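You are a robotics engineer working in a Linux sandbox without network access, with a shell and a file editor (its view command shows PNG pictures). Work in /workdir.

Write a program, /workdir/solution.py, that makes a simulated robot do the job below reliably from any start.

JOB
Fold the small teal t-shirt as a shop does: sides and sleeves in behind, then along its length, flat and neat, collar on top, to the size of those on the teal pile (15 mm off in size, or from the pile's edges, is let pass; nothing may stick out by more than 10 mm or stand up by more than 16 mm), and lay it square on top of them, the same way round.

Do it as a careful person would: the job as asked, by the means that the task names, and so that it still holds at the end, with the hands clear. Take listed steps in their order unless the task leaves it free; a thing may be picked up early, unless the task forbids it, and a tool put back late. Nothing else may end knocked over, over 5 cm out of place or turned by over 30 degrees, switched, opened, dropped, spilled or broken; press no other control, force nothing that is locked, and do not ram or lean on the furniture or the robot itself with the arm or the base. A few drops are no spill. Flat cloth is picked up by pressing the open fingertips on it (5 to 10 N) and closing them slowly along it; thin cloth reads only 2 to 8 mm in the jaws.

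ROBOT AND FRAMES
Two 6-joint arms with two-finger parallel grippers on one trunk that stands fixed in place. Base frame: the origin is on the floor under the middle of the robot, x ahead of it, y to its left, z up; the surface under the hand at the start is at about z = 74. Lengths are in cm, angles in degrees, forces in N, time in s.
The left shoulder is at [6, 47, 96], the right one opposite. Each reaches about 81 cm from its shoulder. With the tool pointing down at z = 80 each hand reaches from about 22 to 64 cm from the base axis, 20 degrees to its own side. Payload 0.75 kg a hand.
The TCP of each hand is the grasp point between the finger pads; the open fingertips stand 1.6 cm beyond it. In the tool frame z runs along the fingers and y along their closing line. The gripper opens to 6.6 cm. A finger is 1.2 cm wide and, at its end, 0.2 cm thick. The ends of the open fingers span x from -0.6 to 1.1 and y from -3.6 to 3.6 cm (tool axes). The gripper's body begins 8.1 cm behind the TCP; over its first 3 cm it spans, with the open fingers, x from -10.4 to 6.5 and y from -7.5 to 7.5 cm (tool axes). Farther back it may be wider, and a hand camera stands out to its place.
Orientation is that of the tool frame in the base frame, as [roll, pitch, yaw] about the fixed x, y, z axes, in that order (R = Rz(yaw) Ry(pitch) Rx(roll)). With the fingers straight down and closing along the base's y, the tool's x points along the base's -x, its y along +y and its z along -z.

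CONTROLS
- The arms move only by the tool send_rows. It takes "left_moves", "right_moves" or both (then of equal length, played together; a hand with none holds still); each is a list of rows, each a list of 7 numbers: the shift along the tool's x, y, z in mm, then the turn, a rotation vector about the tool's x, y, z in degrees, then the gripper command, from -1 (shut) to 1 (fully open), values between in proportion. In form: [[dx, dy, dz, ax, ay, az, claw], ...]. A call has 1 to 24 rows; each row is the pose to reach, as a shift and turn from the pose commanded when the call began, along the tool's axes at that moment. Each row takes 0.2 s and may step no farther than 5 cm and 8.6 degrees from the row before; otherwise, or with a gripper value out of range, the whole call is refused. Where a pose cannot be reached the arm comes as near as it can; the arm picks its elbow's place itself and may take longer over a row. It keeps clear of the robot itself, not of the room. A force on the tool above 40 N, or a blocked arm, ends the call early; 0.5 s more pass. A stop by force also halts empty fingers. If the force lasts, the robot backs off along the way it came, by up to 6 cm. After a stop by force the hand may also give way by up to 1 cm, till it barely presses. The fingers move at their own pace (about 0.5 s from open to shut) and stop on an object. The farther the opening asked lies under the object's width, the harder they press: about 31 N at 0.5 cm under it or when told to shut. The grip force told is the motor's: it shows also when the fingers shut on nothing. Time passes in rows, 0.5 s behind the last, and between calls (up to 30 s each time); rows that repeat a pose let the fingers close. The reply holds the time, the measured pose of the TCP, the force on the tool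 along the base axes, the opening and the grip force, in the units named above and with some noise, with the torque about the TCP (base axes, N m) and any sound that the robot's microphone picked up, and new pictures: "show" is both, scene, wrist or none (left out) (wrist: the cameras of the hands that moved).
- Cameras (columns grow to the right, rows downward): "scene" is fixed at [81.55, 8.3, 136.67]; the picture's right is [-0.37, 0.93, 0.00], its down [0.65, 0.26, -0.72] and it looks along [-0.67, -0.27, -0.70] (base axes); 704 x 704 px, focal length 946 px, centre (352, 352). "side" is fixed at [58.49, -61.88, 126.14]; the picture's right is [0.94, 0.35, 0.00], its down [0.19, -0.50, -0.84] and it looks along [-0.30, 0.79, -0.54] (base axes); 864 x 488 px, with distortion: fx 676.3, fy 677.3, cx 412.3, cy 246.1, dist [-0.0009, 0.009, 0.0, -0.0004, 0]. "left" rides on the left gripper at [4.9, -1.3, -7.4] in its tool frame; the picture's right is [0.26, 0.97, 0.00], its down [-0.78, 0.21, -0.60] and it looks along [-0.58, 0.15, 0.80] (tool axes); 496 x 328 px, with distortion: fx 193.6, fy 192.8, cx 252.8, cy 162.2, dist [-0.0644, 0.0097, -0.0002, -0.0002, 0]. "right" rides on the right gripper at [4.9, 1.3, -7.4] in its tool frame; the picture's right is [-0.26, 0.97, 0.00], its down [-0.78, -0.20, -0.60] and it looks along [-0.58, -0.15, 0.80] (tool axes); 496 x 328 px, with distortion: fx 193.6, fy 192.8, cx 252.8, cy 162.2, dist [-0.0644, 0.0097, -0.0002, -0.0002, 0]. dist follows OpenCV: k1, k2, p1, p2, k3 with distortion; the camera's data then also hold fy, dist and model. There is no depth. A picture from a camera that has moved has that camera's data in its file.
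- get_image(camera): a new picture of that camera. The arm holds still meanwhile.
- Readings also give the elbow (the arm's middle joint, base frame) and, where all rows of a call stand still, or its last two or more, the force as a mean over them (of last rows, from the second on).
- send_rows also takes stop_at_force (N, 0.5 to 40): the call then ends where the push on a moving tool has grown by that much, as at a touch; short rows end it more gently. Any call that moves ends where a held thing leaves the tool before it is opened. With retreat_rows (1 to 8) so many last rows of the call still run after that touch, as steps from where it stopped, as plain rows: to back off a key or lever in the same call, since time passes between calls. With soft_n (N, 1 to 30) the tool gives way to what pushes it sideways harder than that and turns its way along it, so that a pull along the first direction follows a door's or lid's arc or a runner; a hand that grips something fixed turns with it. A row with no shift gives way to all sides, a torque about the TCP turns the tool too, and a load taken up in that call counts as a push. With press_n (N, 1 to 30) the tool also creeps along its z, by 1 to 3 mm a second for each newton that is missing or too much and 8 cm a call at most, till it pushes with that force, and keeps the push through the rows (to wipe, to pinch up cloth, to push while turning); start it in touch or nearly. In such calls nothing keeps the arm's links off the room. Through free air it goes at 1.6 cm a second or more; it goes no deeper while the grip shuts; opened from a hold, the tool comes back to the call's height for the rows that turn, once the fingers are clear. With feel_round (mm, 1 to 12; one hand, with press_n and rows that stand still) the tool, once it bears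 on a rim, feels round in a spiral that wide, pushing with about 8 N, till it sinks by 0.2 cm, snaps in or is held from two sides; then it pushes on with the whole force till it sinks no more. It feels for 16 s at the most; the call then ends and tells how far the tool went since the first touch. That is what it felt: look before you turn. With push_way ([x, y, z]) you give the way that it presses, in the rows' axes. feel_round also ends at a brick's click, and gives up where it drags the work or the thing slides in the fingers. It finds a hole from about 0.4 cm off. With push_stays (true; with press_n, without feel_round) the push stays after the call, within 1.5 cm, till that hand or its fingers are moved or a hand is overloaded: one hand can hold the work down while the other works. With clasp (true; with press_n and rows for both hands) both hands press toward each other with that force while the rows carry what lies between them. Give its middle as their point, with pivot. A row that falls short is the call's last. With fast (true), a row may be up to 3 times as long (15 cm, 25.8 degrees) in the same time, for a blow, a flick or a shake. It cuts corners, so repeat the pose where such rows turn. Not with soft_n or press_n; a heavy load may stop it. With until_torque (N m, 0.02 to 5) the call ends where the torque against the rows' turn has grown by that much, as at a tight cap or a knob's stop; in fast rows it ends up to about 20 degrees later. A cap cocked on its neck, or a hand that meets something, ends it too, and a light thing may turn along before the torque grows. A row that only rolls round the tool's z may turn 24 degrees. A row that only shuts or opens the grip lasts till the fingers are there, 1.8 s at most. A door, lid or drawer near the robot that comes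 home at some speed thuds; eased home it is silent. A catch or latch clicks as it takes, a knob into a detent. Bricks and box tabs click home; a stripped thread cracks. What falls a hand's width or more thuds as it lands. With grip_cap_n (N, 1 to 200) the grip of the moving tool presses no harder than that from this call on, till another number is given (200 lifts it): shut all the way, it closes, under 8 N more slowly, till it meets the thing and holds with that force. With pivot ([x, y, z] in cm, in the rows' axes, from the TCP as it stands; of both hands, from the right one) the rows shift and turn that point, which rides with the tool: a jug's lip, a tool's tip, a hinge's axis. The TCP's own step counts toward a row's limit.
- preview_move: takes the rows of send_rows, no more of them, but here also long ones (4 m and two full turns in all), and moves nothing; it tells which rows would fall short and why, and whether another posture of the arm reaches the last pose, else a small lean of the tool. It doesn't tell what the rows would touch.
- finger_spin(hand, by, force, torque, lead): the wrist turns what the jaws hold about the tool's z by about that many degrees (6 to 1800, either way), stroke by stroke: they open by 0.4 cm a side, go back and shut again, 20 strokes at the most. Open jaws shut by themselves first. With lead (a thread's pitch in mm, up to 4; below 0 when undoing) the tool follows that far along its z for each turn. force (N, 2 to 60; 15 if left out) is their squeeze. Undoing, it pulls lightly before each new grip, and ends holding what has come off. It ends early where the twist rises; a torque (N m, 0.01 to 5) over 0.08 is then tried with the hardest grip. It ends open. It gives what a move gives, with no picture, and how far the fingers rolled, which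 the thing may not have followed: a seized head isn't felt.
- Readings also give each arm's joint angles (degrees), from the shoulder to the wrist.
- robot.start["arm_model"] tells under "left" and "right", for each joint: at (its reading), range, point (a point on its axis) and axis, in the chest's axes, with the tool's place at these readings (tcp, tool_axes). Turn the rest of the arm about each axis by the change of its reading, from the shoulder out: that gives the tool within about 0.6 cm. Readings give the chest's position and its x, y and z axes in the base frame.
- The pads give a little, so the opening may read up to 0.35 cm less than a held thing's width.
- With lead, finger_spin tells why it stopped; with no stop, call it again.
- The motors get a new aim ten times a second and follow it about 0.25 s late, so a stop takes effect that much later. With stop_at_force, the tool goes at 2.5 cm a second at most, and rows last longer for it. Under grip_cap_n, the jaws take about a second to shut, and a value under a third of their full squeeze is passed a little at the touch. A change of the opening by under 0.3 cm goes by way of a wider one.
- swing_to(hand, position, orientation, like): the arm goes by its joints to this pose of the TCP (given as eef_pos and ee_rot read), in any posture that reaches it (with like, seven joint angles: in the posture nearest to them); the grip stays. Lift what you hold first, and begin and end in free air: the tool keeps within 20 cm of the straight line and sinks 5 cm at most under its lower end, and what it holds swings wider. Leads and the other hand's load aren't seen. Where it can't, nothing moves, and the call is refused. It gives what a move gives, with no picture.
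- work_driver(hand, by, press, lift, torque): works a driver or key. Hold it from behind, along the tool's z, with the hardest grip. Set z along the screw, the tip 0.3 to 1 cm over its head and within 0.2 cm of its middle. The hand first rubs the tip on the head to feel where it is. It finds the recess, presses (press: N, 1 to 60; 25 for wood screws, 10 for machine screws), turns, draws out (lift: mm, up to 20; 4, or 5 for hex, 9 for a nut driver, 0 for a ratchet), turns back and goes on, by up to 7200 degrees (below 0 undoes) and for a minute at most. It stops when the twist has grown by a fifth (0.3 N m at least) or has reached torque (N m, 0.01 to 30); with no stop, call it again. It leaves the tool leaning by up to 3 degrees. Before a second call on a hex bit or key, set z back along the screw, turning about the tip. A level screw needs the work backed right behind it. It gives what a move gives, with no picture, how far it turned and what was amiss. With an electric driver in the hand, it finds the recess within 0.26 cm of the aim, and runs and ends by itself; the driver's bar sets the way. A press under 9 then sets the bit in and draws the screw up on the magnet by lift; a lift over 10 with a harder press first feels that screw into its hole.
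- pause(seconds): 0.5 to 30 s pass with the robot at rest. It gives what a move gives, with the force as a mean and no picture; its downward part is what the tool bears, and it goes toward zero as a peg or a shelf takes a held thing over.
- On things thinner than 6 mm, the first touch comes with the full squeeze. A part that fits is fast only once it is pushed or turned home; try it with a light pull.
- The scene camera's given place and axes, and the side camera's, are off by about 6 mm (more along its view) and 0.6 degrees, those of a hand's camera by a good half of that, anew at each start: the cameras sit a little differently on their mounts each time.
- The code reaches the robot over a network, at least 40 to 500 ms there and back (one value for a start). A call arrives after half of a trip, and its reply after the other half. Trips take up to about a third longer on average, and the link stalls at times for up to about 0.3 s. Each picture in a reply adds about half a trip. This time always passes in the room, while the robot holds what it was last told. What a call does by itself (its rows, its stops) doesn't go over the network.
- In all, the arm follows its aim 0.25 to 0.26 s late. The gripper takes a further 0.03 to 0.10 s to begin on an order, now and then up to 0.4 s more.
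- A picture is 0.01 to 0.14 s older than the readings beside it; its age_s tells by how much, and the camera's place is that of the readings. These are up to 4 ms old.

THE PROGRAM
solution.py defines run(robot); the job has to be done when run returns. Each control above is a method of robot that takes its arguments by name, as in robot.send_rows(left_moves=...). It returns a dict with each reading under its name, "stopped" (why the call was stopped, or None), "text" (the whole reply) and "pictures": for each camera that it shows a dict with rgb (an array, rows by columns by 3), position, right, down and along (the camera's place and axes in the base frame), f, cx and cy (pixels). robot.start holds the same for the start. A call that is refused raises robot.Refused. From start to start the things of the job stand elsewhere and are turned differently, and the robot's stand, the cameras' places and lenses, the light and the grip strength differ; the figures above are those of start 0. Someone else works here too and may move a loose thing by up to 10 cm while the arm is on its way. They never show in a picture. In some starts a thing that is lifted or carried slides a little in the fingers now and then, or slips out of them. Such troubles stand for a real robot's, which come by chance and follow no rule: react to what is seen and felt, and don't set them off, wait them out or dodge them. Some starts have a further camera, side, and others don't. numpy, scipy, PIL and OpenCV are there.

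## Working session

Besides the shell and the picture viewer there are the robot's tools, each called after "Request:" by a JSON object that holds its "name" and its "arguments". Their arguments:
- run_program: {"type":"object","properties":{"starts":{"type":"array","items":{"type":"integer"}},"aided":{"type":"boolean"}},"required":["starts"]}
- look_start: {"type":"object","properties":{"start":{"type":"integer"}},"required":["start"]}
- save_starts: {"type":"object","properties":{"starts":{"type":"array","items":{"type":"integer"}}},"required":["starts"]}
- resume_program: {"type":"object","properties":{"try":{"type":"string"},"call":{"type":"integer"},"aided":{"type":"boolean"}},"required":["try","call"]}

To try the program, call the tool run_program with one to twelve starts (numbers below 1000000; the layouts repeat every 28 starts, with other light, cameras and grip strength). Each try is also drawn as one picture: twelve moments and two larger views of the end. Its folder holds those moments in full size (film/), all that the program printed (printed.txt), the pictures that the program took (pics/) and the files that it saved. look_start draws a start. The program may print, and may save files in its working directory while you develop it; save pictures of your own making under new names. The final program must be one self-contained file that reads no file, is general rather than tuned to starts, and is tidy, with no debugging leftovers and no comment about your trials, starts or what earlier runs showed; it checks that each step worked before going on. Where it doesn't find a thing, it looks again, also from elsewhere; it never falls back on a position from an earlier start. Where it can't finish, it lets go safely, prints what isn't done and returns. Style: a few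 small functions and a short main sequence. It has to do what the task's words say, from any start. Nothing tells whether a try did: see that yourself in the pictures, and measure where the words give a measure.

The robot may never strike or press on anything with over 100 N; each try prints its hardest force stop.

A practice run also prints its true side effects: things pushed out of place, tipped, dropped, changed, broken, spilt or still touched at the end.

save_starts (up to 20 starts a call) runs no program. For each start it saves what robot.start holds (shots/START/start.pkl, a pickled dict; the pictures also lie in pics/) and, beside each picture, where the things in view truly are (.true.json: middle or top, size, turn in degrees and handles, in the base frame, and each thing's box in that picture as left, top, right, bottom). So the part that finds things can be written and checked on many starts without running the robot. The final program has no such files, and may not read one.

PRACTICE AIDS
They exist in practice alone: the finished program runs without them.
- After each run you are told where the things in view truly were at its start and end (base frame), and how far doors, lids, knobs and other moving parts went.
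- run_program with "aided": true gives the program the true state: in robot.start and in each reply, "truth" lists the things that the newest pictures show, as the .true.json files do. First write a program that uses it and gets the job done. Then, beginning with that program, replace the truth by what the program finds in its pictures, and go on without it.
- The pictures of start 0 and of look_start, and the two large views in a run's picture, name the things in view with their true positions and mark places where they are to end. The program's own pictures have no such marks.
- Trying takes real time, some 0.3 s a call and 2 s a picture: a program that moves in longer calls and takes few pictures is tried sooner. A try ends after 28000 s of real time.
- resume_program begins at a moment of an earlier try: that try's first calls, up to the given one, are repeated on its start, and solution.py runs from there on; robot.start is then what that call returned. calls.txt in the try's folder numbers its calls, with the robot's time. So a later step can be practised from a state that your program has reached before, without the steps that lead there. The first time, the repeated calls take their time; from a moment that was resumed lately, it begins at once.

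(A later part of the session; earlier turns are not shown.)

View /workdir/tmp/a.png

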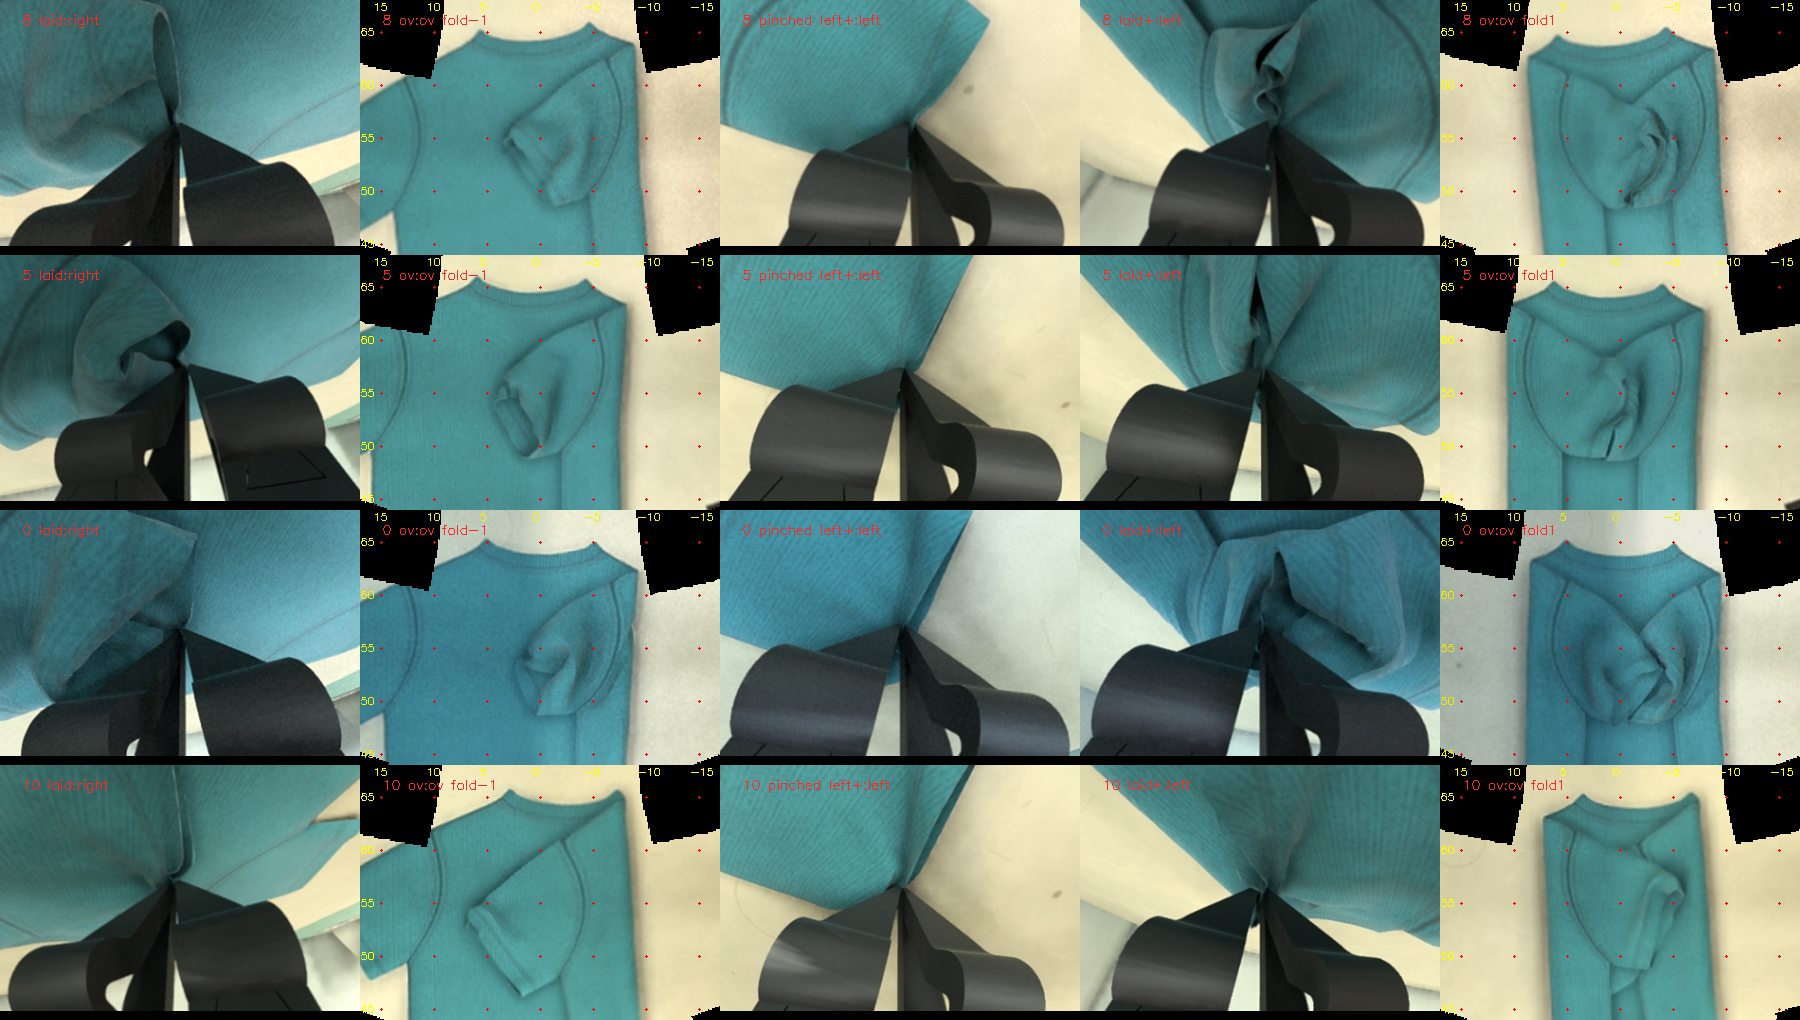

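```bash
cd /workdir && ls . dev tools runs && cat dev/core.py
```

```text
.:
dev
pics
runs
shots
solution.py
start0
tmp
tools

dev:
core.py
e1.py
e10.py
e11.py
e2.py
e3.py
e4.py
e5.py
e6.py
e7.py
e8.py
e9.py
harness.py
lib0.py
side.py
steps.py

runs:
002_start0
004_start3
005_start0
005_start1
005_start13
005_start19
006_start0
006_start13
006_start14
006_start19
006_start22
006_start3
006_start8
006_start9
007_start0
007_start13
007_start9
008_start1
008_start10
008_start12
008_start13
008_start2
008_start20
008_start23
008_start26
008_start3
008_start5
008_start7
008_start8
009_start1
009_start10
009_start12
009_start13
009_start2
009_start20
009_start23
009_start26
009_start3
009_start5
009_start7
009_start8
010_start0
010_start1
010_start10
010_start12
010_start2
010_start20
010_start26
010_start3
010_start5
010_start7
010_start8
010_start9
011_start8
012_start8
013_start8
014_start8
015_start8
016_start8

tools:
build.py
cal1.py
cal2.py
cal3.py
cal4.py
cal5.py
dry.py
fit0.py
gaps.py
geo.py
jm.py
mont.py
off1.py
ov.py
room.py
show.py
stiff.py
t1.py
import cv2
import numpy as np
from scipy.ndimage import map_coordinates

TABLE = 74.0
SIDE = {"left": 1, "right": -1}
UP = np.array([0.0, 0.0, 1.0])
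TIP = np.array([0.25, 0.0, 1.6])  # middle of the fingertips in the tool frame
WRIST = np.array([0.0, 0.0, -20.0])  # where the wrist's axes meet, in the tool frame
ARM_LENGTH = 60.58  # from the shoulder to the wrist
OPEN = 6.6

# Half the outline of the flat shirt: (along it from the hem, to its left, height of the edge).
HALF_SHIRT = [(0, 15.15, 0.3), (23.25, 15.2, 0.15), (21.6, 18.95, 0.25), (29.8, 24.15, 0.25), (30.9, 23.15, 0.2),
              (33.95, 17.85, 0.15), (36.45, 12.75, 0.15), (39.07, 6.45, 0.1), (40.25, 5.05, 0.1), (39.1, 3.0, 0.15),
              (38.75, 0.8, 0.15)]


class Trouble(Exception):
    """A step cannot be done."""


# ---------------------------------------------------------------- geometry

def turn(vector):
    """Rotation matrix of a rotation vector in degrees."""
    return cv2.Rodrigues(np.radians(np.asarray(vector, float)))[0]


def turn_vector(matrix):
    return np.degrees(cv2.Rodrigues(matrix)[0].ravel())


def place(frame, points):
    """Base coordinates of points given in a frame (x, y, yaw) that lies on the table."""
    return np.asarray(points, float) @ turn(UP * frame[2]).T + [frame[0], frame[1], TABLE]


def pointing(yaw, ahead=0.0, aside=0.0):
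    """Tool axes: fingers down and closing across the heading yaw, then leant to point ahead and to the left."""
    return turn(UP * yaw) @ turn([0, -ahead, 0]) @ turn([aside, 0, 0]) @ np.diag([-1.0, 1.0, -1.0])


def mirrored(half):
    half = np.array(half, float)
    return np.vstack([half, half[::-1] * [1, -1, 1]])


# ---------------------------------------------------------------- arms

class Arm:
    """Kinematics of one arm, with the errors of its readings and the lag of its soft joints."""
    JOINTS = [0, 1, 3, 4, 5, 6]
    # Expected size of the errors: joint zeros, arm's foot, camera's turn and shift on its mount, blur of edges.
    ERROR_SIZE = np.array([1.2, 0.3, 0.3, 3, 2, 3.5, 0.6, 0.6, 0.3, 0.3, 0.3, 0.3, 0.25, 0.25, 0.2, 0.5])

    def __init__(self, name, start):
        model = start["arm_model"][name]
        self.name = name
        self.axes = np.array(model["axis"])[self.JOINTS]
        self.points = np.array(model["point"])[self.JOINTS] + start["chest position"]
        self.zero = np.array(model["at"])[self.JOINTS]
        self.limits = np.array(model["range"])[self.JOINTS]
        self.tool = turn(turn_vector(np.array(model["tool_axes"]).T @ pointing(0))) @ pointing(0)
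        self.tcp = np.array(model["tcp"]) + start["chest position"]
        self.error = np.zeros(len(self.ERROR_SIZE))
        self.q = self.aim = self.zero
        self.gap = self.opening = start[name + "_finger_gap"]
        self.goal = self.tip()
        self.sunk = np.zeros(3)  # how far pressing has taken the commanded pose beyond the true one

    def forward(self, q):
        """TCP, tool axes and Jacobian at the joint angles q."""
        axes, points, rot, shift = [], [], np.eye(3), np.zeros(3)
        for axis, point, angle in zip(self.axes, self.points, q - self.zero):
            axes.append(rot @ axis)
            points.append(rot @ point + shift)
            rot = rot @ turn(axis * angle)
            shift = points[-1] - rot @ point
        tcp = rot @ self.tcp + shift
        return tcp, rot @ self.tool, np.hstack([np.radians(np.cross(axes, tcp - points)), axes]).T

    def inverse(self, tcp, rot, q):
        for _ in range(20):
            at, axes, jac = self.forward(q)
            miss = np.r_[tcp - at, turn_vector(rot @ axes.T)]
            if np.abs(miss).max() < 0.005:
                break
            q = q + np.linalg.solve(jac.T @ jac + 1e-4 * np.eye(6), jac.T @ miss).clip(-15, 15)
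        return q

    def true_pose(self, q, error):
        tcp, rot, _ = self.forward(q + error[:6])
        return tcp + error[6:9], rot

    def tip(self):
        """Where the fingertips truly are, and the tool's axes."""
        tcp, rot = self.true_pose(self.q, self.error)
        return tcp + rot @ TIP, rot

    def reaches(self, tip, rot):
        """Whether the elbow stays a little bent there, and the upper arm above its stop."""
        wrist = tip + rot @ (WRIST - TIP) - self.error[6:9] - self.points[1]
        bend = np.degrees(np.arccos(min(1, np.linalg.norm(wrist) / ARM_LENGTH)))
        return bend > 13 and bend + np.degrees(np.arcsin(wrist[2] / np.linalg.norm(wrist))) > 10

    def lean_to_reach(self, tip, rot, level=False):
        """The tool axes, leant just as far as it takes to get there; if asked, so that the fingertips stay level."""
        axis = np.cross(rot[:, 2], tip - self.points[1])
        if level:
            axis = rot[:, 1] * (axis @ rot[:, 1])
        step = turn(0.25 * axis / np.linalg.norm(axis))
        for _ in range(240):
            if self.reaches(tip, rot):
                return rot
            rot = step @ rot
        raise Trouble(f"the {self.name} hand cannot reach {tip.round()}")

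    def joints_for(self, tip, rot, near):
        zeros = self.error[:6]
        q = self.inverse(tip - rot @ TIP - self.error[6:9], rot, near + zeros) - zeros
        if np.any(q < self.limits[:, 0]) or np.any(q > self.limits[:, 1]):
            raise Trouble(f"the {self.name} arm has no posture for {tip.round()}")
        return q

    def lever(self, q):
        return np.linalg.norm((self.forward(q)[0] - self.points[1])[:2])

    def lag_range(self, q):
        """How far weight and friction leave each joint off its aim, after moving forward and backward."""
        lever = self.lever(q)
        return (np.array([-0.06, 0.004 * lever, 0.1, -0.15, -0.2, -0.2]),
                np.array([0.06, 0.03 * lever, 0.85, 0.15, 0.2, 0.2]))

    def aims_for(self, path):
        """Joint aims that make the fingertips follow the path in spite of the lag."""
        q, lag, aims = self.q, self.q - self.aim, []
        for tip, rot, _ in path:
            before, q = q, self.joints_for(tip, rot, q)
            lag = np.clip(lag - 4 * (q - before), *self.lag_range(q))
            aims.append(q - lag)
        return aims

    def rows_for(self, aims, openings):
        origin, axes, _ = self.forward(self.aim)
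        origin, self.sunk = origin + self.sunk, np.zeros(3)
        poses = [self.forward(q)[:2] for q in aims]
        return [np.r_[10 * axes.T @ (tcp - origin), turn_vector(axes.T @ rot), min(1, 2 * opening / OPEN - 1)].tolist()
                for (tcp, rot), opening in zip(poses, openings)]

    def read(self, reply):
        roll, pitch, yaw = reply[self.name + "_ee_rot"]
        rot = turn(UP * yaw) @ turn([0, pitch, 0]) @ turn([roll, 0, 0])
        rounded = np.array(reply[self.name + "_joint angles"])[self.JOINTS]
        self.q = (rounded + self.inverse(np.array(reply[self.name + "_eef_pos"]), rot, rounded)) / 2
        self.aim = self.q - np.clip(self.q - self.aim, *self.lag_range(self.q))
        self.gap = reply[self.name + "_finger_gap"]


class Hands:
    """Moves the fingertips of both arms. A stop is (place of the fingertips, tool axes, opening)."""

    def __init__(self, robot):
        self.robot = robot
        self.arms = {name: Arm(name, robot.start) for name in SIDE}

    def __getitem__(self, name):
        return self.arms[name]

    def send(self, rows, **options):
        reply = self.robot.send_rows(**{name + "_moves": r for name, r in rows.items()}, **options)
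        for name, arm in self.arms.items():
            arm.read(reply)
            if reply["stopped"]:
                arm.sunk = np.zeros(3)
            elif name in rows and "press_n" in options:
                arm.sunk = arm.tip()[1] @ options.get("push_way", UP) * options["press_n"] * (arm.lever(arm.q) / 100) ** 2
        return reply

    def leg(self, ends, step):
        """Equally many poses for each hand on the straight way between its two stops."""
        count = int(max(max(np.linalg.norm(b[0] - a[0]) / step, np.linalg.norm(turn_vector(a[1].T @ b[1])) / 6)
                        for a, b in ends.values())) + 1
        poses = {name: [] for name in ends}
        for name, (a, b) in ends.items():
            for t in np.arange(1, count + 1) / count:
                tip, rot = a[0] + t * (b[0] - a[0]), a[1] @ turn(t * turn_vector(a[1].T @ b[1]))
                poses[name].append((tip, self[name].lean_to_reach(tip, rot), b[2]))
        return poses

    def move(self, stops, speed=18.0, **options):
        """Take each named hand through its list of stops, in step with the other."""
        paths = {name: [] for name in stops}
        last = {name: (self[name].tip()[0], self[name].goal[1]) for name in stops}
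        for together in zip(*stops.values()):
            ahead = dict(zip(stops, together))
            for name, poses in self.leg({name: (last[name], ahead[name]) for name in stops}, 0.2 * speed).items():
                paths[name] += poses
            last = ahead
        aims = {name: np.array([self[name].aim] + self[name].aims_for(paths[name])) for name in stops}
        times = self.row_times(aims)
        if any(self[name].sunk.any() for name in stops):
            times = np.r_[1e-6, times]
        for chunk in np.array_split(times, (len(times) + 23) // 24):
            rows = {}
            for name in stops:
                arm = self[name]
                arm.sunk *= "press_n" not in options
                part = np.array([np.interp(chunk, np.arange(len(joint)), joint) for joint in aims[name].T]).T
                openings = [paths[name][int(np.ceil(t)) - 1][2] for t in chunk]
                rows[name] = arm.rows_for(part, openings)
                arm.aim, arm.opening, arm.goal = part[-1], openings[-1], last[name][:2]
            reply = self.send(rows, **options)
            if reply["stopped"] or "out of reach" in reply["text"]:
                for name in stops:
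                    self[name].goal = self[name].tip()
                return reply["stopped"] or "a pose was out of reach"
        return None

    def row_times(self, aims):
        """Where along the lists of aims the rows lie; a step that is too long for one row gets several."""
        size = 0
        for name, joints in aims.items():
            poses = [self[name].forward(q) for q in joints]
            size = np.maximum(size, [max(np.linalg.norm(b[0] - a[0]) / 4.8, np.linalg.norm(turn_vector(a[1].T @ b[1])) / 8.2)
                                     for a, b in zip(poses, poses[1:])])
        return np.concatenate([i + np.arange(1, int(s) + 2) / (int(s) + 1) for i, s in enumerate(size)])

    def press(self, name, force, openings, shift=0.0):
        """Press straight down while the fingers go through the openings and the hand shifts along their line."""
        rows = [[0, 10 * shift * (i + 1) / len(openings), 0, 0, 0, 0, min(1, 2 * opening / OPEN - 1)]
                for i, opening in enumerate(openings)]
        self[name].opening = openings[-1]
        return self.send({name: rows}, press_n=force, push_way=(-UP @ self[name].tip()[1]).tolist())["stopped"]

    def look(self, name):
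        return View(self[name], self.robot.get_image(camera=name)["pictures"][name])


# ---------------------------------------------------------------- seeing

class View:
    """One picture of a hand camera."""

    def __init__(self, arm, picture):
        self.arm, self.q, self.picture = arm, arm.q, picture
        tcp, rot, _ = arm.forward(arm.q)
        self.mount = rot.T @ (picture["position"] - tcp)
        self.axes = rot.T @ np.array([picture["right"], picture["down"], picture["along"]]).T
        rgb = cv2.GaussianBlur(picture["rgb"].astype(np.float32), (0, 0), 0.8)
        rgb[self.fingers(arm.gap)] = np.nan
        self.red = rgb[..., 0]
        self.teal = (rgb[..., 1:].mean(-1) - self.red) / (rgb.sum(-1) + 25)

    def fingers(self, gap):
        """Mask of the hand's own fingers."""
        mask = np.zeros(self.picture["rgb"].shape[:2], np.uint8)
        corners = np.array([(0.25 + way * half, gap / 2 + out, z) for way in (-1, 1)
                            for half, thick, z in ((1.1, 0.8, 1.9), (2.7, 2.9, -3.6), (2.7, 2.9, -7))
                            for out in (-0.5, thick)])
        for way in (-1, 1):
            pixels = self.lens((corners * [1, way, 1] - self.mount) @ self.axes)
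            cv2.fillConvexPoly(mask, cv2.convexHull(pixels.clip(-3000, 3000).astype(np.int32)), 1)
        return mask > 0

    def lens(self, seen):
        pic = self.picture
        xy = seen[..., :2] / np.maximum(seen[..., 2:], 0.05)
        r2 = np.minimum((xy ** 2).sum(-1, keepdims=True), 4)
        k1, k2, p1, p2, k3 = pic.get("dist", np.zeros(5))
        xy = xy * (1 + r2 * (k1 + r2 * (k2 + r2 * k3)) + 2 * (xy @ [p2, p1])[..., None]) + r2 * [p2, p1]
        return xy * [pic["f"], pic.get("fy", pic["f"])] + [pic["cx"], pic["cy"]]

    def camera(self, error=None):
        error = self.arm.error if error is None else error
        tcp, rot = self.arm.true_pose(self.q, error)
        return tcp + rot @ (self.mount + error[12:15]), rot @ turn(error[9:12]) @ self.axes

    def pixels(self, points, error=None):
        position, axes = self.camera(error)
        return self.lens((points - position) @ axes)

    def sample(self, pixels):
        """Tealness and red level at these pixels; NaN where the picture does not show them."""
        return [map_coordinates(layer, [pixels[..., 1], pixels[..., 0]], order=1, cval=np.nan)
                for layer in (self.teal, self.red)]

    def cloth(self, points):
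        """1 where cloth shows at these points, -1 where something light does, 0 where it is unknown."""
        teal, red = self.sample(self.pixels(points))
        return 1.0 * (teal > 0.09) - ((teal < 0.05) & (red > 70))

    def edges(self, points, normals, reach):
        """Seek the step from cloth to table within reach pixels of the points: which have one, its pixel, its normal."""
        start = self.pixels(points)
        across = (self.pixels(points + 0.1 * np.cross(normals, UP)) - start) @ [[0, -1], [1, 0]]
        across /= np.linalg.norm(across, axis=1, keepdims=True) + 1e-9
        steps = np.arange(-reach - 4, reach + 4.1, 0.5)
        teal, red = self.sample(start[:, None] + across[:, None] * steps[:, None])
        is_edge = (teal[:, :-16] > 0.09) & (teal[:, 16:] < 0.05) & (red[:, 16:] > np.maximum(60, 1.3 * red[:, :-16]))
        slope = np.nan_to_num(red[:, 9:-7] - red[:, 7:-9])
        best = (slope * is_edge)[:, 1:-1].argmax(1) + 1
        each = np.arange(len(points))
        before, peak, after = (slope[each, best + i] for i in (-1, 0, 1))
        found = is_edge[each, best] & (peak > 4) & (peak >= np.maximum(before, after))
        offset = steps[8 + best] + 0.25 * (after - before) / np.maximum(2 * peak - before - after, 1e-3)
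        return found, (start + across * offset[:, None])[found], across[found]


def along_outline(corners, counts):
    """Points on the sides of a clockwise polygon, so many on each, and their outward normals."""
    sides = np.roll(corners, -1, 0) - corners
    normals = np.cross(UP, sides)
    which = np.repeat(np.arange(len(corners)), counts)
    share = np.concatenate([(np.arange(n) + 1) / (n + 1) for n in counts])
    return corners[which] + share[:, None] * sides[which], (normals / np.linalg.norm(normals, axis=1, keepdims=True))[which]


def point_counts(corners):
    return (np.linalg.norm(np.roll(corners, -1, 0) - corners, axis=1) / 0.6).astype(int)


def refine(misses, guess, prior, spread, scale):
    """A few robust Gauss-Newton steps on misses(x); prior and spread hold what the data leave open."""
    for _ in range(3):
        miss = misses(guess)
        jac = np.array([misses(guess + 0.01 * step) - miss for step in np.eye(len(guess))]).T / 0.01
        weighted = jac.T / (scale ** 2 + miss ** 2) / 4
        guess = guess - np.linalg.solve(weighted @ jac + np.diag(spread ** -2.0),
                                        weighted @ miss + (guess - prior) / spread ** 2)
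    return guess


def edge_misses(view, points, edges, error):
    found, pixels, across = edges
    return ((view.pixels(points[found], error) - pixels) * across).sum(1) + error[15]


def search(views, corners, yaws, height=0.0):
    """Frame at which a shape best covers the cloth in the views, with table all round it, and how well (up to 1)."""
    grid = np.stack(np.meshgrid(np.arange(-20.0, 110), np.arange(-100.0, 70), [TABLE + height], indexing="ij"), -1)[:, :, 0]
    seen = np.clip(sum(view.cloth(grid) for view in views), -1, 1).astype(np.float32)
    middle, best = (corners.max(0) + corners.min(0)) / 2, (-1.0, None)
    for yaw in yaws:
        inside = np.zeros((65, 65), np.float32)
        cv2.fillPoly(inside, [np.round(place((32, 32, yaw), corners - middle)[:, 1::-1]).astype(np.int32)], 1)
        rim = cv2.dilate(inside, np.ones((7, 7))) - inside
        fit = cv2.matchTemplate(seen, (inside / inside.sum() - rim / rim.sum()) / 2, cv2.TM_CCORR)
        i, j = np.unravel_index(fit.argmax(), fit.shape)
        if fit[i, j] > best[0]:
            best = fit[i, j], np.r_[place((*grid[i + 32, j + 32, :2], yaw), -middle)[:2], yaw]
    return best[1], best[0]


def fit_outline(views, shape, guess, spread, reaches=(16, 8, 4)):
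    """Fit the numbers x of the polygon shape(x) to the cloth's edges; also gives the share of it that was seen to fit."""
    x, counts = np.array(guess, float), point_counts(shape(guess))
    for reach in reaches:
        edges = [view.edges(*along_outline(shape(x), counts), reach) for view in views]

        def misses(trial):
            points = along_outline(shape(trial), counts)[0]
            return np.concatenate([edge_misses(v, points, e, v.arm.error) for v, e in zip(views, edges)])
        x = refine(misses, x, np.array(guess, float), np.array(spread, float), reach / 5)
    return x, np.any([found for found, _, _ in edges], axis=0).mean()


def calibrate(hands, views, frame):
    """Fit the errors of both arms together with the frame of the flat shirt; also gives each view's miss in pixels."""
    shirt = mirrored(HALF_SHIRT)
    points, normals = along_outline(shirt, point_counts(shirt))
    spread = np.r_[20, 20, 20, Arm.ERROR_SIZE, Arm.ERROR_SIZE]
    prior = np.r_[frame, np.zeros(len(spread) - 3)]
    x = np.r_[frame, hands["left"].error, hands["right"].error]
    for reach in (30, 20, 10, 5, 3):
        edges = [view.edges(place(x, points), normals @ turn(UP * x[2]).T, reach) for view in views]

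        def misses(trial):
            errors = dict(zip(SIDE, np.split(trial[3:], 2)))
            return [edge_misses(v, place(trial, points), e, errors[v.arm.name]) for v, e in zip(views, edges)]
        x = refine(lambda trial: np.concatenate(misses(trial)), x, prior, spread, reach / 5)
        hands["left"].error, hands["right"].error = np.split(x[3:], 2)
    return x[:3], [np.abs(m).mean() if len(m) > 30 else np.inf for m in misses(x)]
```

```bash
cd /workdir && cat dev/steps.py dev/side.py dev/harness.py
```

```text
# ---------------------------------------------------------------- steps

# Where the left hand looks from (x, y, z, yaw, lean ahead, lean aside); the right hand mirrors it.
SURVEY = [(36, 12, 106, 0, -10, 0), (33, 2, 96, 75, 0, 0), (52, 4, 92, 50, 0, -25), (48, 13, 86, 10, -5, 0),
          (38, 24, 94, -45, 25, 0), (29, 8, 87, -70, 0, 0), (42, 4, 94, -160, 0, 0), (44, 10, 100, -90, 0, 0)]
PARK = (38, 32, 100, -30, 0, 0)
FOLD = 9.2


def posed(name, spec):
    x, y, z, yaw, ahead, aside = spec
    return np.array([x, SIDE[name] * y, z], float), pointing(SIDE[name] * yaw, ahead, SIDE[name] * aside), OPEN


def survey(hands):
    hands.move({name: [posed(name, PARK)] for name in SIDE})
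    views = []
    for name in SIDE:
        for spec in SURVEY + [PARK]:
            hands.move({name: [posed(name, spec)] * 2})
            views.append(hands.look(name))
    frame, match = search(views, mirrored(HALF_SHIRT), range(-180, 180, 4))
    frame, misses = calibrate(hands, views, frame)
    note("survey", match, frame, np.array(misses), hands["left"].error, hands["right"].error)
    return frame


def overview(hands):
    views = []
    for spec in ((35, 11, 98, 75, -10, 0), (53, 11, 95, 75, -12, 0)):
        hands.move({name: [posed(name, spec)] * 2 for name in SIDE})
        views += [hands.look(name) for name in SIDE]
    return views


def touch_pose(arm, spot, yaw):
    """Stop with both fingertips level on the spot."""
    return spot, arm.lean_to_reach(spot - UP, pointing(yaw), level=True)


def slide(hands, frame, goal, opening=4, force=3):
    spot = 22 + 10 * (goal[0] - frame[0]) / (np.linalg.norm(goal[:2] - frame[:2]) + 0.1), 13
    ends = {name: [touch_pose(hands[name], place(f, (spot[0], side * spot[1], 0.1)), f[2] - 40 * side) for f in (frame, goal)]
            for name, side in SIDE.items()}
    hands.move({name: [(e[0][0] + UP * h, e[0][1], opening) for h in (5, 0.8)] for name, e in ends.items()})
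    hands.move({name: [(*hands[name].tip(), opening)] * 6 for name in SIDE}, press_n=force)
    hands.move({name: [(np.r_[e[1][0][:2], hands[name].tip()[0][2]], e[1][1], opening)] for name, e in ends.items()}, speed=5, press_n=force)
    hands.move({name: [(e[1][0] + UP * 6, e[1][1], opening)] for name, e in ends.items()})
    mark(hands, "slid")


def half_outline(fold):
    """Half outline of the shirt with this side folded in along (width at the hem, width at the shoulder), if at all."""
    if len(fold) == 0:
        return np.array(HALF_SHIRT, float)
    return np.array([(0, fold[0], 0.6), (41.75 - 0.416 * fold[1], fold[1], 0.5)] + HALF_SHIRT[7:])


def shirt_outline(x):
    """Outline for a frame, then the right fold, then the left fold."""
    return place(x, np.vstack([half_outline(x[5:7]), half_outline(x[3:5])[::-1] * [1, -1, 1]]))


def measure(hands, guess, tag):
    mark(hands, "ov " + tag)
    x, share = fit_outline(overview(hands), shirt_outline, guess, [5, 5, 10, 3, 3, 3, 3][:len(guess)], (24, 16, 8, 4))
    note("fit", x, share)
    mark(hands, "fit " + tag, fit=x)
    return x


def look_down(hands, name, spot, height, yaws):
    """Views with the camera at this height over the spot."""
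    views = []
    for yaw in yaws:
        rot = pointing(yaw, -10)
        hands.move({name: [(spot + UP * height - rot @ [4.65, -1.3 * SIDE[name], -9], rot, OPEN)] * 2})
        views.append(hands.look(name))
    return views


def raised(stop, height):
    return (stop[0] + UP * height, *stop[1:])


class Grip:
    """A pinch at the cloth's edge: one fingertip stands bite inside it, the other comes over the table from outside.

    The hand has the heading yaw; outside is to its left if side is 1, and to its right if it is -1.
    """

    def __init__(self, name, edge, yaw, side, bite, dip=2.5):
        self.name, self.edge, self.yaw, self.side, self.bite, self.dip = name, edge, yaw, side, bite, dip
        self.ahead, self.out = turn(UP * yaw)[:, 0], turn(UP * yaw)[:, 1] * side

    def stop(self, arm):
        span = self.bite + P["spare"]
        away = (self.edge - arm.points[1]) * [1, 1, 0]
        middle = self.edge + self.out * (span / 2 - self.bite) - 0.25 * away / np.linalg.norm(away)
        tip, rot = touch_pose(arm, np.r_[middle[:2], TABLE], self.yaw)
        rot = arm.lean_to_reach(tip - self.out * span / 2, rot, level=True)
        return tip, turn(-self.ahead * self.side * self.dip) @ rot, span

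    def hover(self, arm):
        return (*raised(self.stop(arm), 8)[:2], OPEN)

    def find_edge(self, view):
        steps = np.arange(-3.5, 3.5, 0.05)
        lines = self.edge + steps[:, None, None] * self.out + np.linspace(-0.4, 0.4, 5)[:, None] * self.ahead
        shift = steps[np.cumsum(view.cloth(lines).sum(1)).argmax()]
        note("edge shift", shift)
        self.edge = self.edge + shift * self.out


def pinch(hands, grip):
    """Gather the cloth against the inner fingertip; bite deeper if the fingers come up empty."""
    name, arm, force = grip.name, hands[grip.name], P["force"]
    for _ in range(3):
        hands.move({name: [grip.hover(arm)] * 2})
        mark(hands, "hover " + name)
        grip.find_edge(hands.look(name))
        hands.move({name: [raised(grip.stop(arm), height) for height in (5, 3, 0.9)]}, speed=10)
        hands.press(name, force, [arm.opening] * 6)
        mark(hands, "pressed " + name, name)
        for _ in range(3):
            steps = list(np.linspace(arm.gap, 0, int(arm.gap / 0.32) + 1)[1:]) + [0, 0]
            if not hands.press(name, force, steps, -P["follow"] * grip.side * arm.gap / 2):
                break
        mark(hands, "pinched " + name, name)
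        if arm.gap > 0.07:
            return
        grip.bite += 0.4
        hands.move({name: [(*raised(arm.tip(), 4), 0)]})
    raise Trouble(f"the {name} hand gets no hold of the cloth")


def lift(hands, grips, paths):
    """Pinch and raise the cloth; if a hand loses it, lay it back and take hold again."""
    for _ in range(3):
        for grip in grips:
            if not 0.07 < hands[grip.name].gap < 2:
                pinch(hands, grip)
        down = {grip.name: [(hands[grip.name].tip()[0] + UP * 0.7, hands[grip.name].tip()[1], 0)] for grip in grips}
        hands.move(paths(), speed=10)
        if all(hands[grip.name].gap > 0.07 for grip in grips):
            return
        hands.move(down, speed=10)
    raise Trouble("the cloth keeps slipping from the fingers")


def fold_side(hands, frame, s):
    near, far = ("left", "right") if s < 0 else ("right", "left")
    grips = [Grip(far, place(frame, (P["su"], s * (18.95 + 0.634 * (P["su"] - 21.6)), 0.3)), frame[2] + s * 32, s, P["sb"]),
             Grip(near, place(frame, (P["hu"], s * 15.15, 0.3)), frame[2] + s * 30, s, P["hb"])]
    hands.move({g.name: [raised(g.hover(hands[g.name]), 6) if g.name == far else (np.array([33, -s * 10, 92.]), *g.hover(hands[g.name])[1:])] for g in grips})
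    hands.move({g.name: [g.hover(hands[g.name])] for g in grips})
    inward = turn(UP * frame[2]) @ [0, -s, 0]
    def arc(g, across, up, opening=0):
        start = g.edge - g.out * g.bite
        r = (place(frame, (0, s * FOLD, 0)) - start) @ inward; t = (across + 1) / 2
        p = start + inward * (2 * t * r - P["short"][g.name == near] * max(across, 0)) + UP * (up * r + t * (P["lay"][g.name == near] + 0.3 * (s > 0 and g.name == far)))
        if g.name == near: return p, turn([s * P["roll"] * t, 0, 0]) @ turn(UP * -s * 33 * t) @ g.stop(hands[near])[1], opening
        return p, pointing(g.yaw - s * 64 * t), opening
    lift(hands, grips, lambda: {g.name: [arc(g, *d) for d in ((-0.8, 0.35), (-0.4, 0.65), (0, 0.76))] for g in grips})
    mark(hands, "top")
    for _ in range(2):
        if not hands.move({g.name: [arc(g, *d) for d in ((0.45, 0.42), (0.8, 0.08), (1, 0))[_:]] for g in grips}, speed=10): break
    mark(hands, "laid", "left", "right")
    stops = {}
    for g in grips:
        p, R, _ = arc(g, 1, 0); out = inward if g.name == near else turn(UP * -s * 35) @ inward
        stops[g.name] = [(p + out * a + UP * h, R, 2.6) for a, h in ((0.2, 0.1), (0.8, 0.3), (0.8 + P["brush"], 1), (1 + P["brush"], 6))]
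    hands.move(stops, speed=7)
    hands.move({n: [(stops[n][-1][0] + UP * 8 + [0, SIDE[n] * 20, 0], pointing(0), OPEN)] for n in stops})


# ---------------------------------------------------------------- practice harness
import pickle, time, traceback, base64
RESUME = None
KEYS = {0: [49.9, -12.0, 43.7, -49.2], 1: [42.5, -3.0, 34.5, -43.9], 2: [44.9, -7.0, 33.1, -36.4], 3: [44.9, -2.0, 35.8, -37.5], 4: [41.0, 2.0, 33.9, -37.0], 5: [44.9, 3.0, 44.8, -35.6], 6: [40.3, -1.3, 31.0, -42.5], 7: [44.9, -7.0, 40.0, -40.5], 8: [43.6, -1.8, 35.0, -37.4], 9: [39.9, -12.0, 34.9, -47.1], 10: [44.9, -2.0, 40.2, -38.5], 11: [40.7, 2.9, 29.6, -37.3], 12: [44.9, -2.0, 45.5, -37.9], 13: [44.9, -12.0, 44.8, -47.9], 14: [40.9, 4.0, 32.7, -37.7], 15: [45.1, -7.7, 42.1, -48.8], 16: [39.3, 1.5, 43.1, -39.7], 17: [39.6, -6.1, 35.9, -47.8], 18: [39.9, -7.0, 37.3, -43.3], 19: [39.9, -7.0, 30.1, -37.5], 20: [42.3, -2.2, 31.5, -41.1], 21: [39.9, -2.0, 36.7, -40.5], 22: [47.0, -10.9, 34.7, -52.2], 23: [47.4, 5.2, 39.6, -36.6], 24: [47.1, -8.6, 43.6, -45.5], 25: [49.9, -12.0, 50.4, -49.1], 26: [44.9, -2.0, 36.0, -37.2], 27: [39.9, -12.0, 32.7, -47.5]}
LOG, NOTES, T0 = [], [], time.time()
def note(*a):
    NOTES.append(f"[{len([l for l in LOG if l[0] == 'call'])} {time.time() - T0:.0f}s] " + " ".join(str(np.round(x, 2).tolist()) if isinstance(x, (np.ndarray, float)) else str(x) for x in a))
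    open("notes.txt", "w").write("\n".join(NOTES) + "\n")
class Spy:
    def __init__(self, robot):
        self.robot, self.start, self.Refused = robot, robot.start, robot.Refused
        self.truth = robot.start.get("truth"); self.last = robot.start
    def __getattr__(self, name):
        def call(**kw):
            r = getattr(self.robot, name)(**kw)
            self.truth = r.get("truth") or self.truth
            if "clock" in r: self.last = r
            LOG.append(("call", name, kw, {k: v for k, v in r.items() if k != "pictures"}, time.time() - T0))
            if r["stopped"] or "short" in r["text"]: note("!!", r["stopped"], [l for l in r["text"].split("\n") if "short" in l])
            return r
        return call
def layout(robot):
    t = robot.start["truth"]
    return min(KEYS, key=lambda i: np.abs(np.array(KEYS[i]) - (t[0]["centre"][:2] + t[1]["centre"][:2])).sum())
_look = Hands.look
def look_logged(self, name):
    v = _look(self, name); LOG.append(("view", v, len([l for l in LOG if l[0] == 'call']))); return v
Hands.look = look_logged
def mark(hands, tag, *cams, **state):
    LOG.append(("mark", tag))
    for c in cams:
        if c in SIDE: hands.look(c)
        else:
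            try: hands.robot.get_image(camera=c)
            except hands.robot.Refused: pass
    r = hands.robot.last
    note(tag, "t", r.get("clock"), *[x for a in hands.arms.values() for x in (a.name[0], a.tip()[0], "err", a.tip()[0] - a.goal[0], "gap", a.gap, "Fz", r[a.name + "_wrist_force"][2])])
    for t in hands.robot.truth or []:
        if (cams or tag[:3] == "fit") and "neck" in t: note("      truth", t["own_corners"], t["neck"], t["top_z"])
    LOG.append(("state", tag, len([l for l in LOG if l[0] == 'call']), {n: dict(a.__dict__) for n, a in hands.arms.items()}, state))
def dump():
    out = [("view", l[1].arm.name, {k: v for k, v in l[1].picture.items()}, l[1].q, l[1].arm.error, np.isnan(l[1].red), l[2]) if l[0] == "view" else l for l in LOG]
    pickle.dump(out, open("log.pkl", "wb"))
def run(robot):
    try: experiment(Spy(robot))
    except Exception: note(traceback.format_exc()); print(traceback.format_exc()[-300:])
    finally: note("end"); dump()
def DRY(robot):
    Grip.find_edge = lambda self, view: None
def resumed(robot):
    hands = Hands.__new__(Hands); hands.robot = robot; hands.arms = {}
    for n, d in RESUME[1].items():
        hands.arms[n] = Arm.__new__(Arm); hands.arms[n].__dict__.update(d)
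    return hands
```

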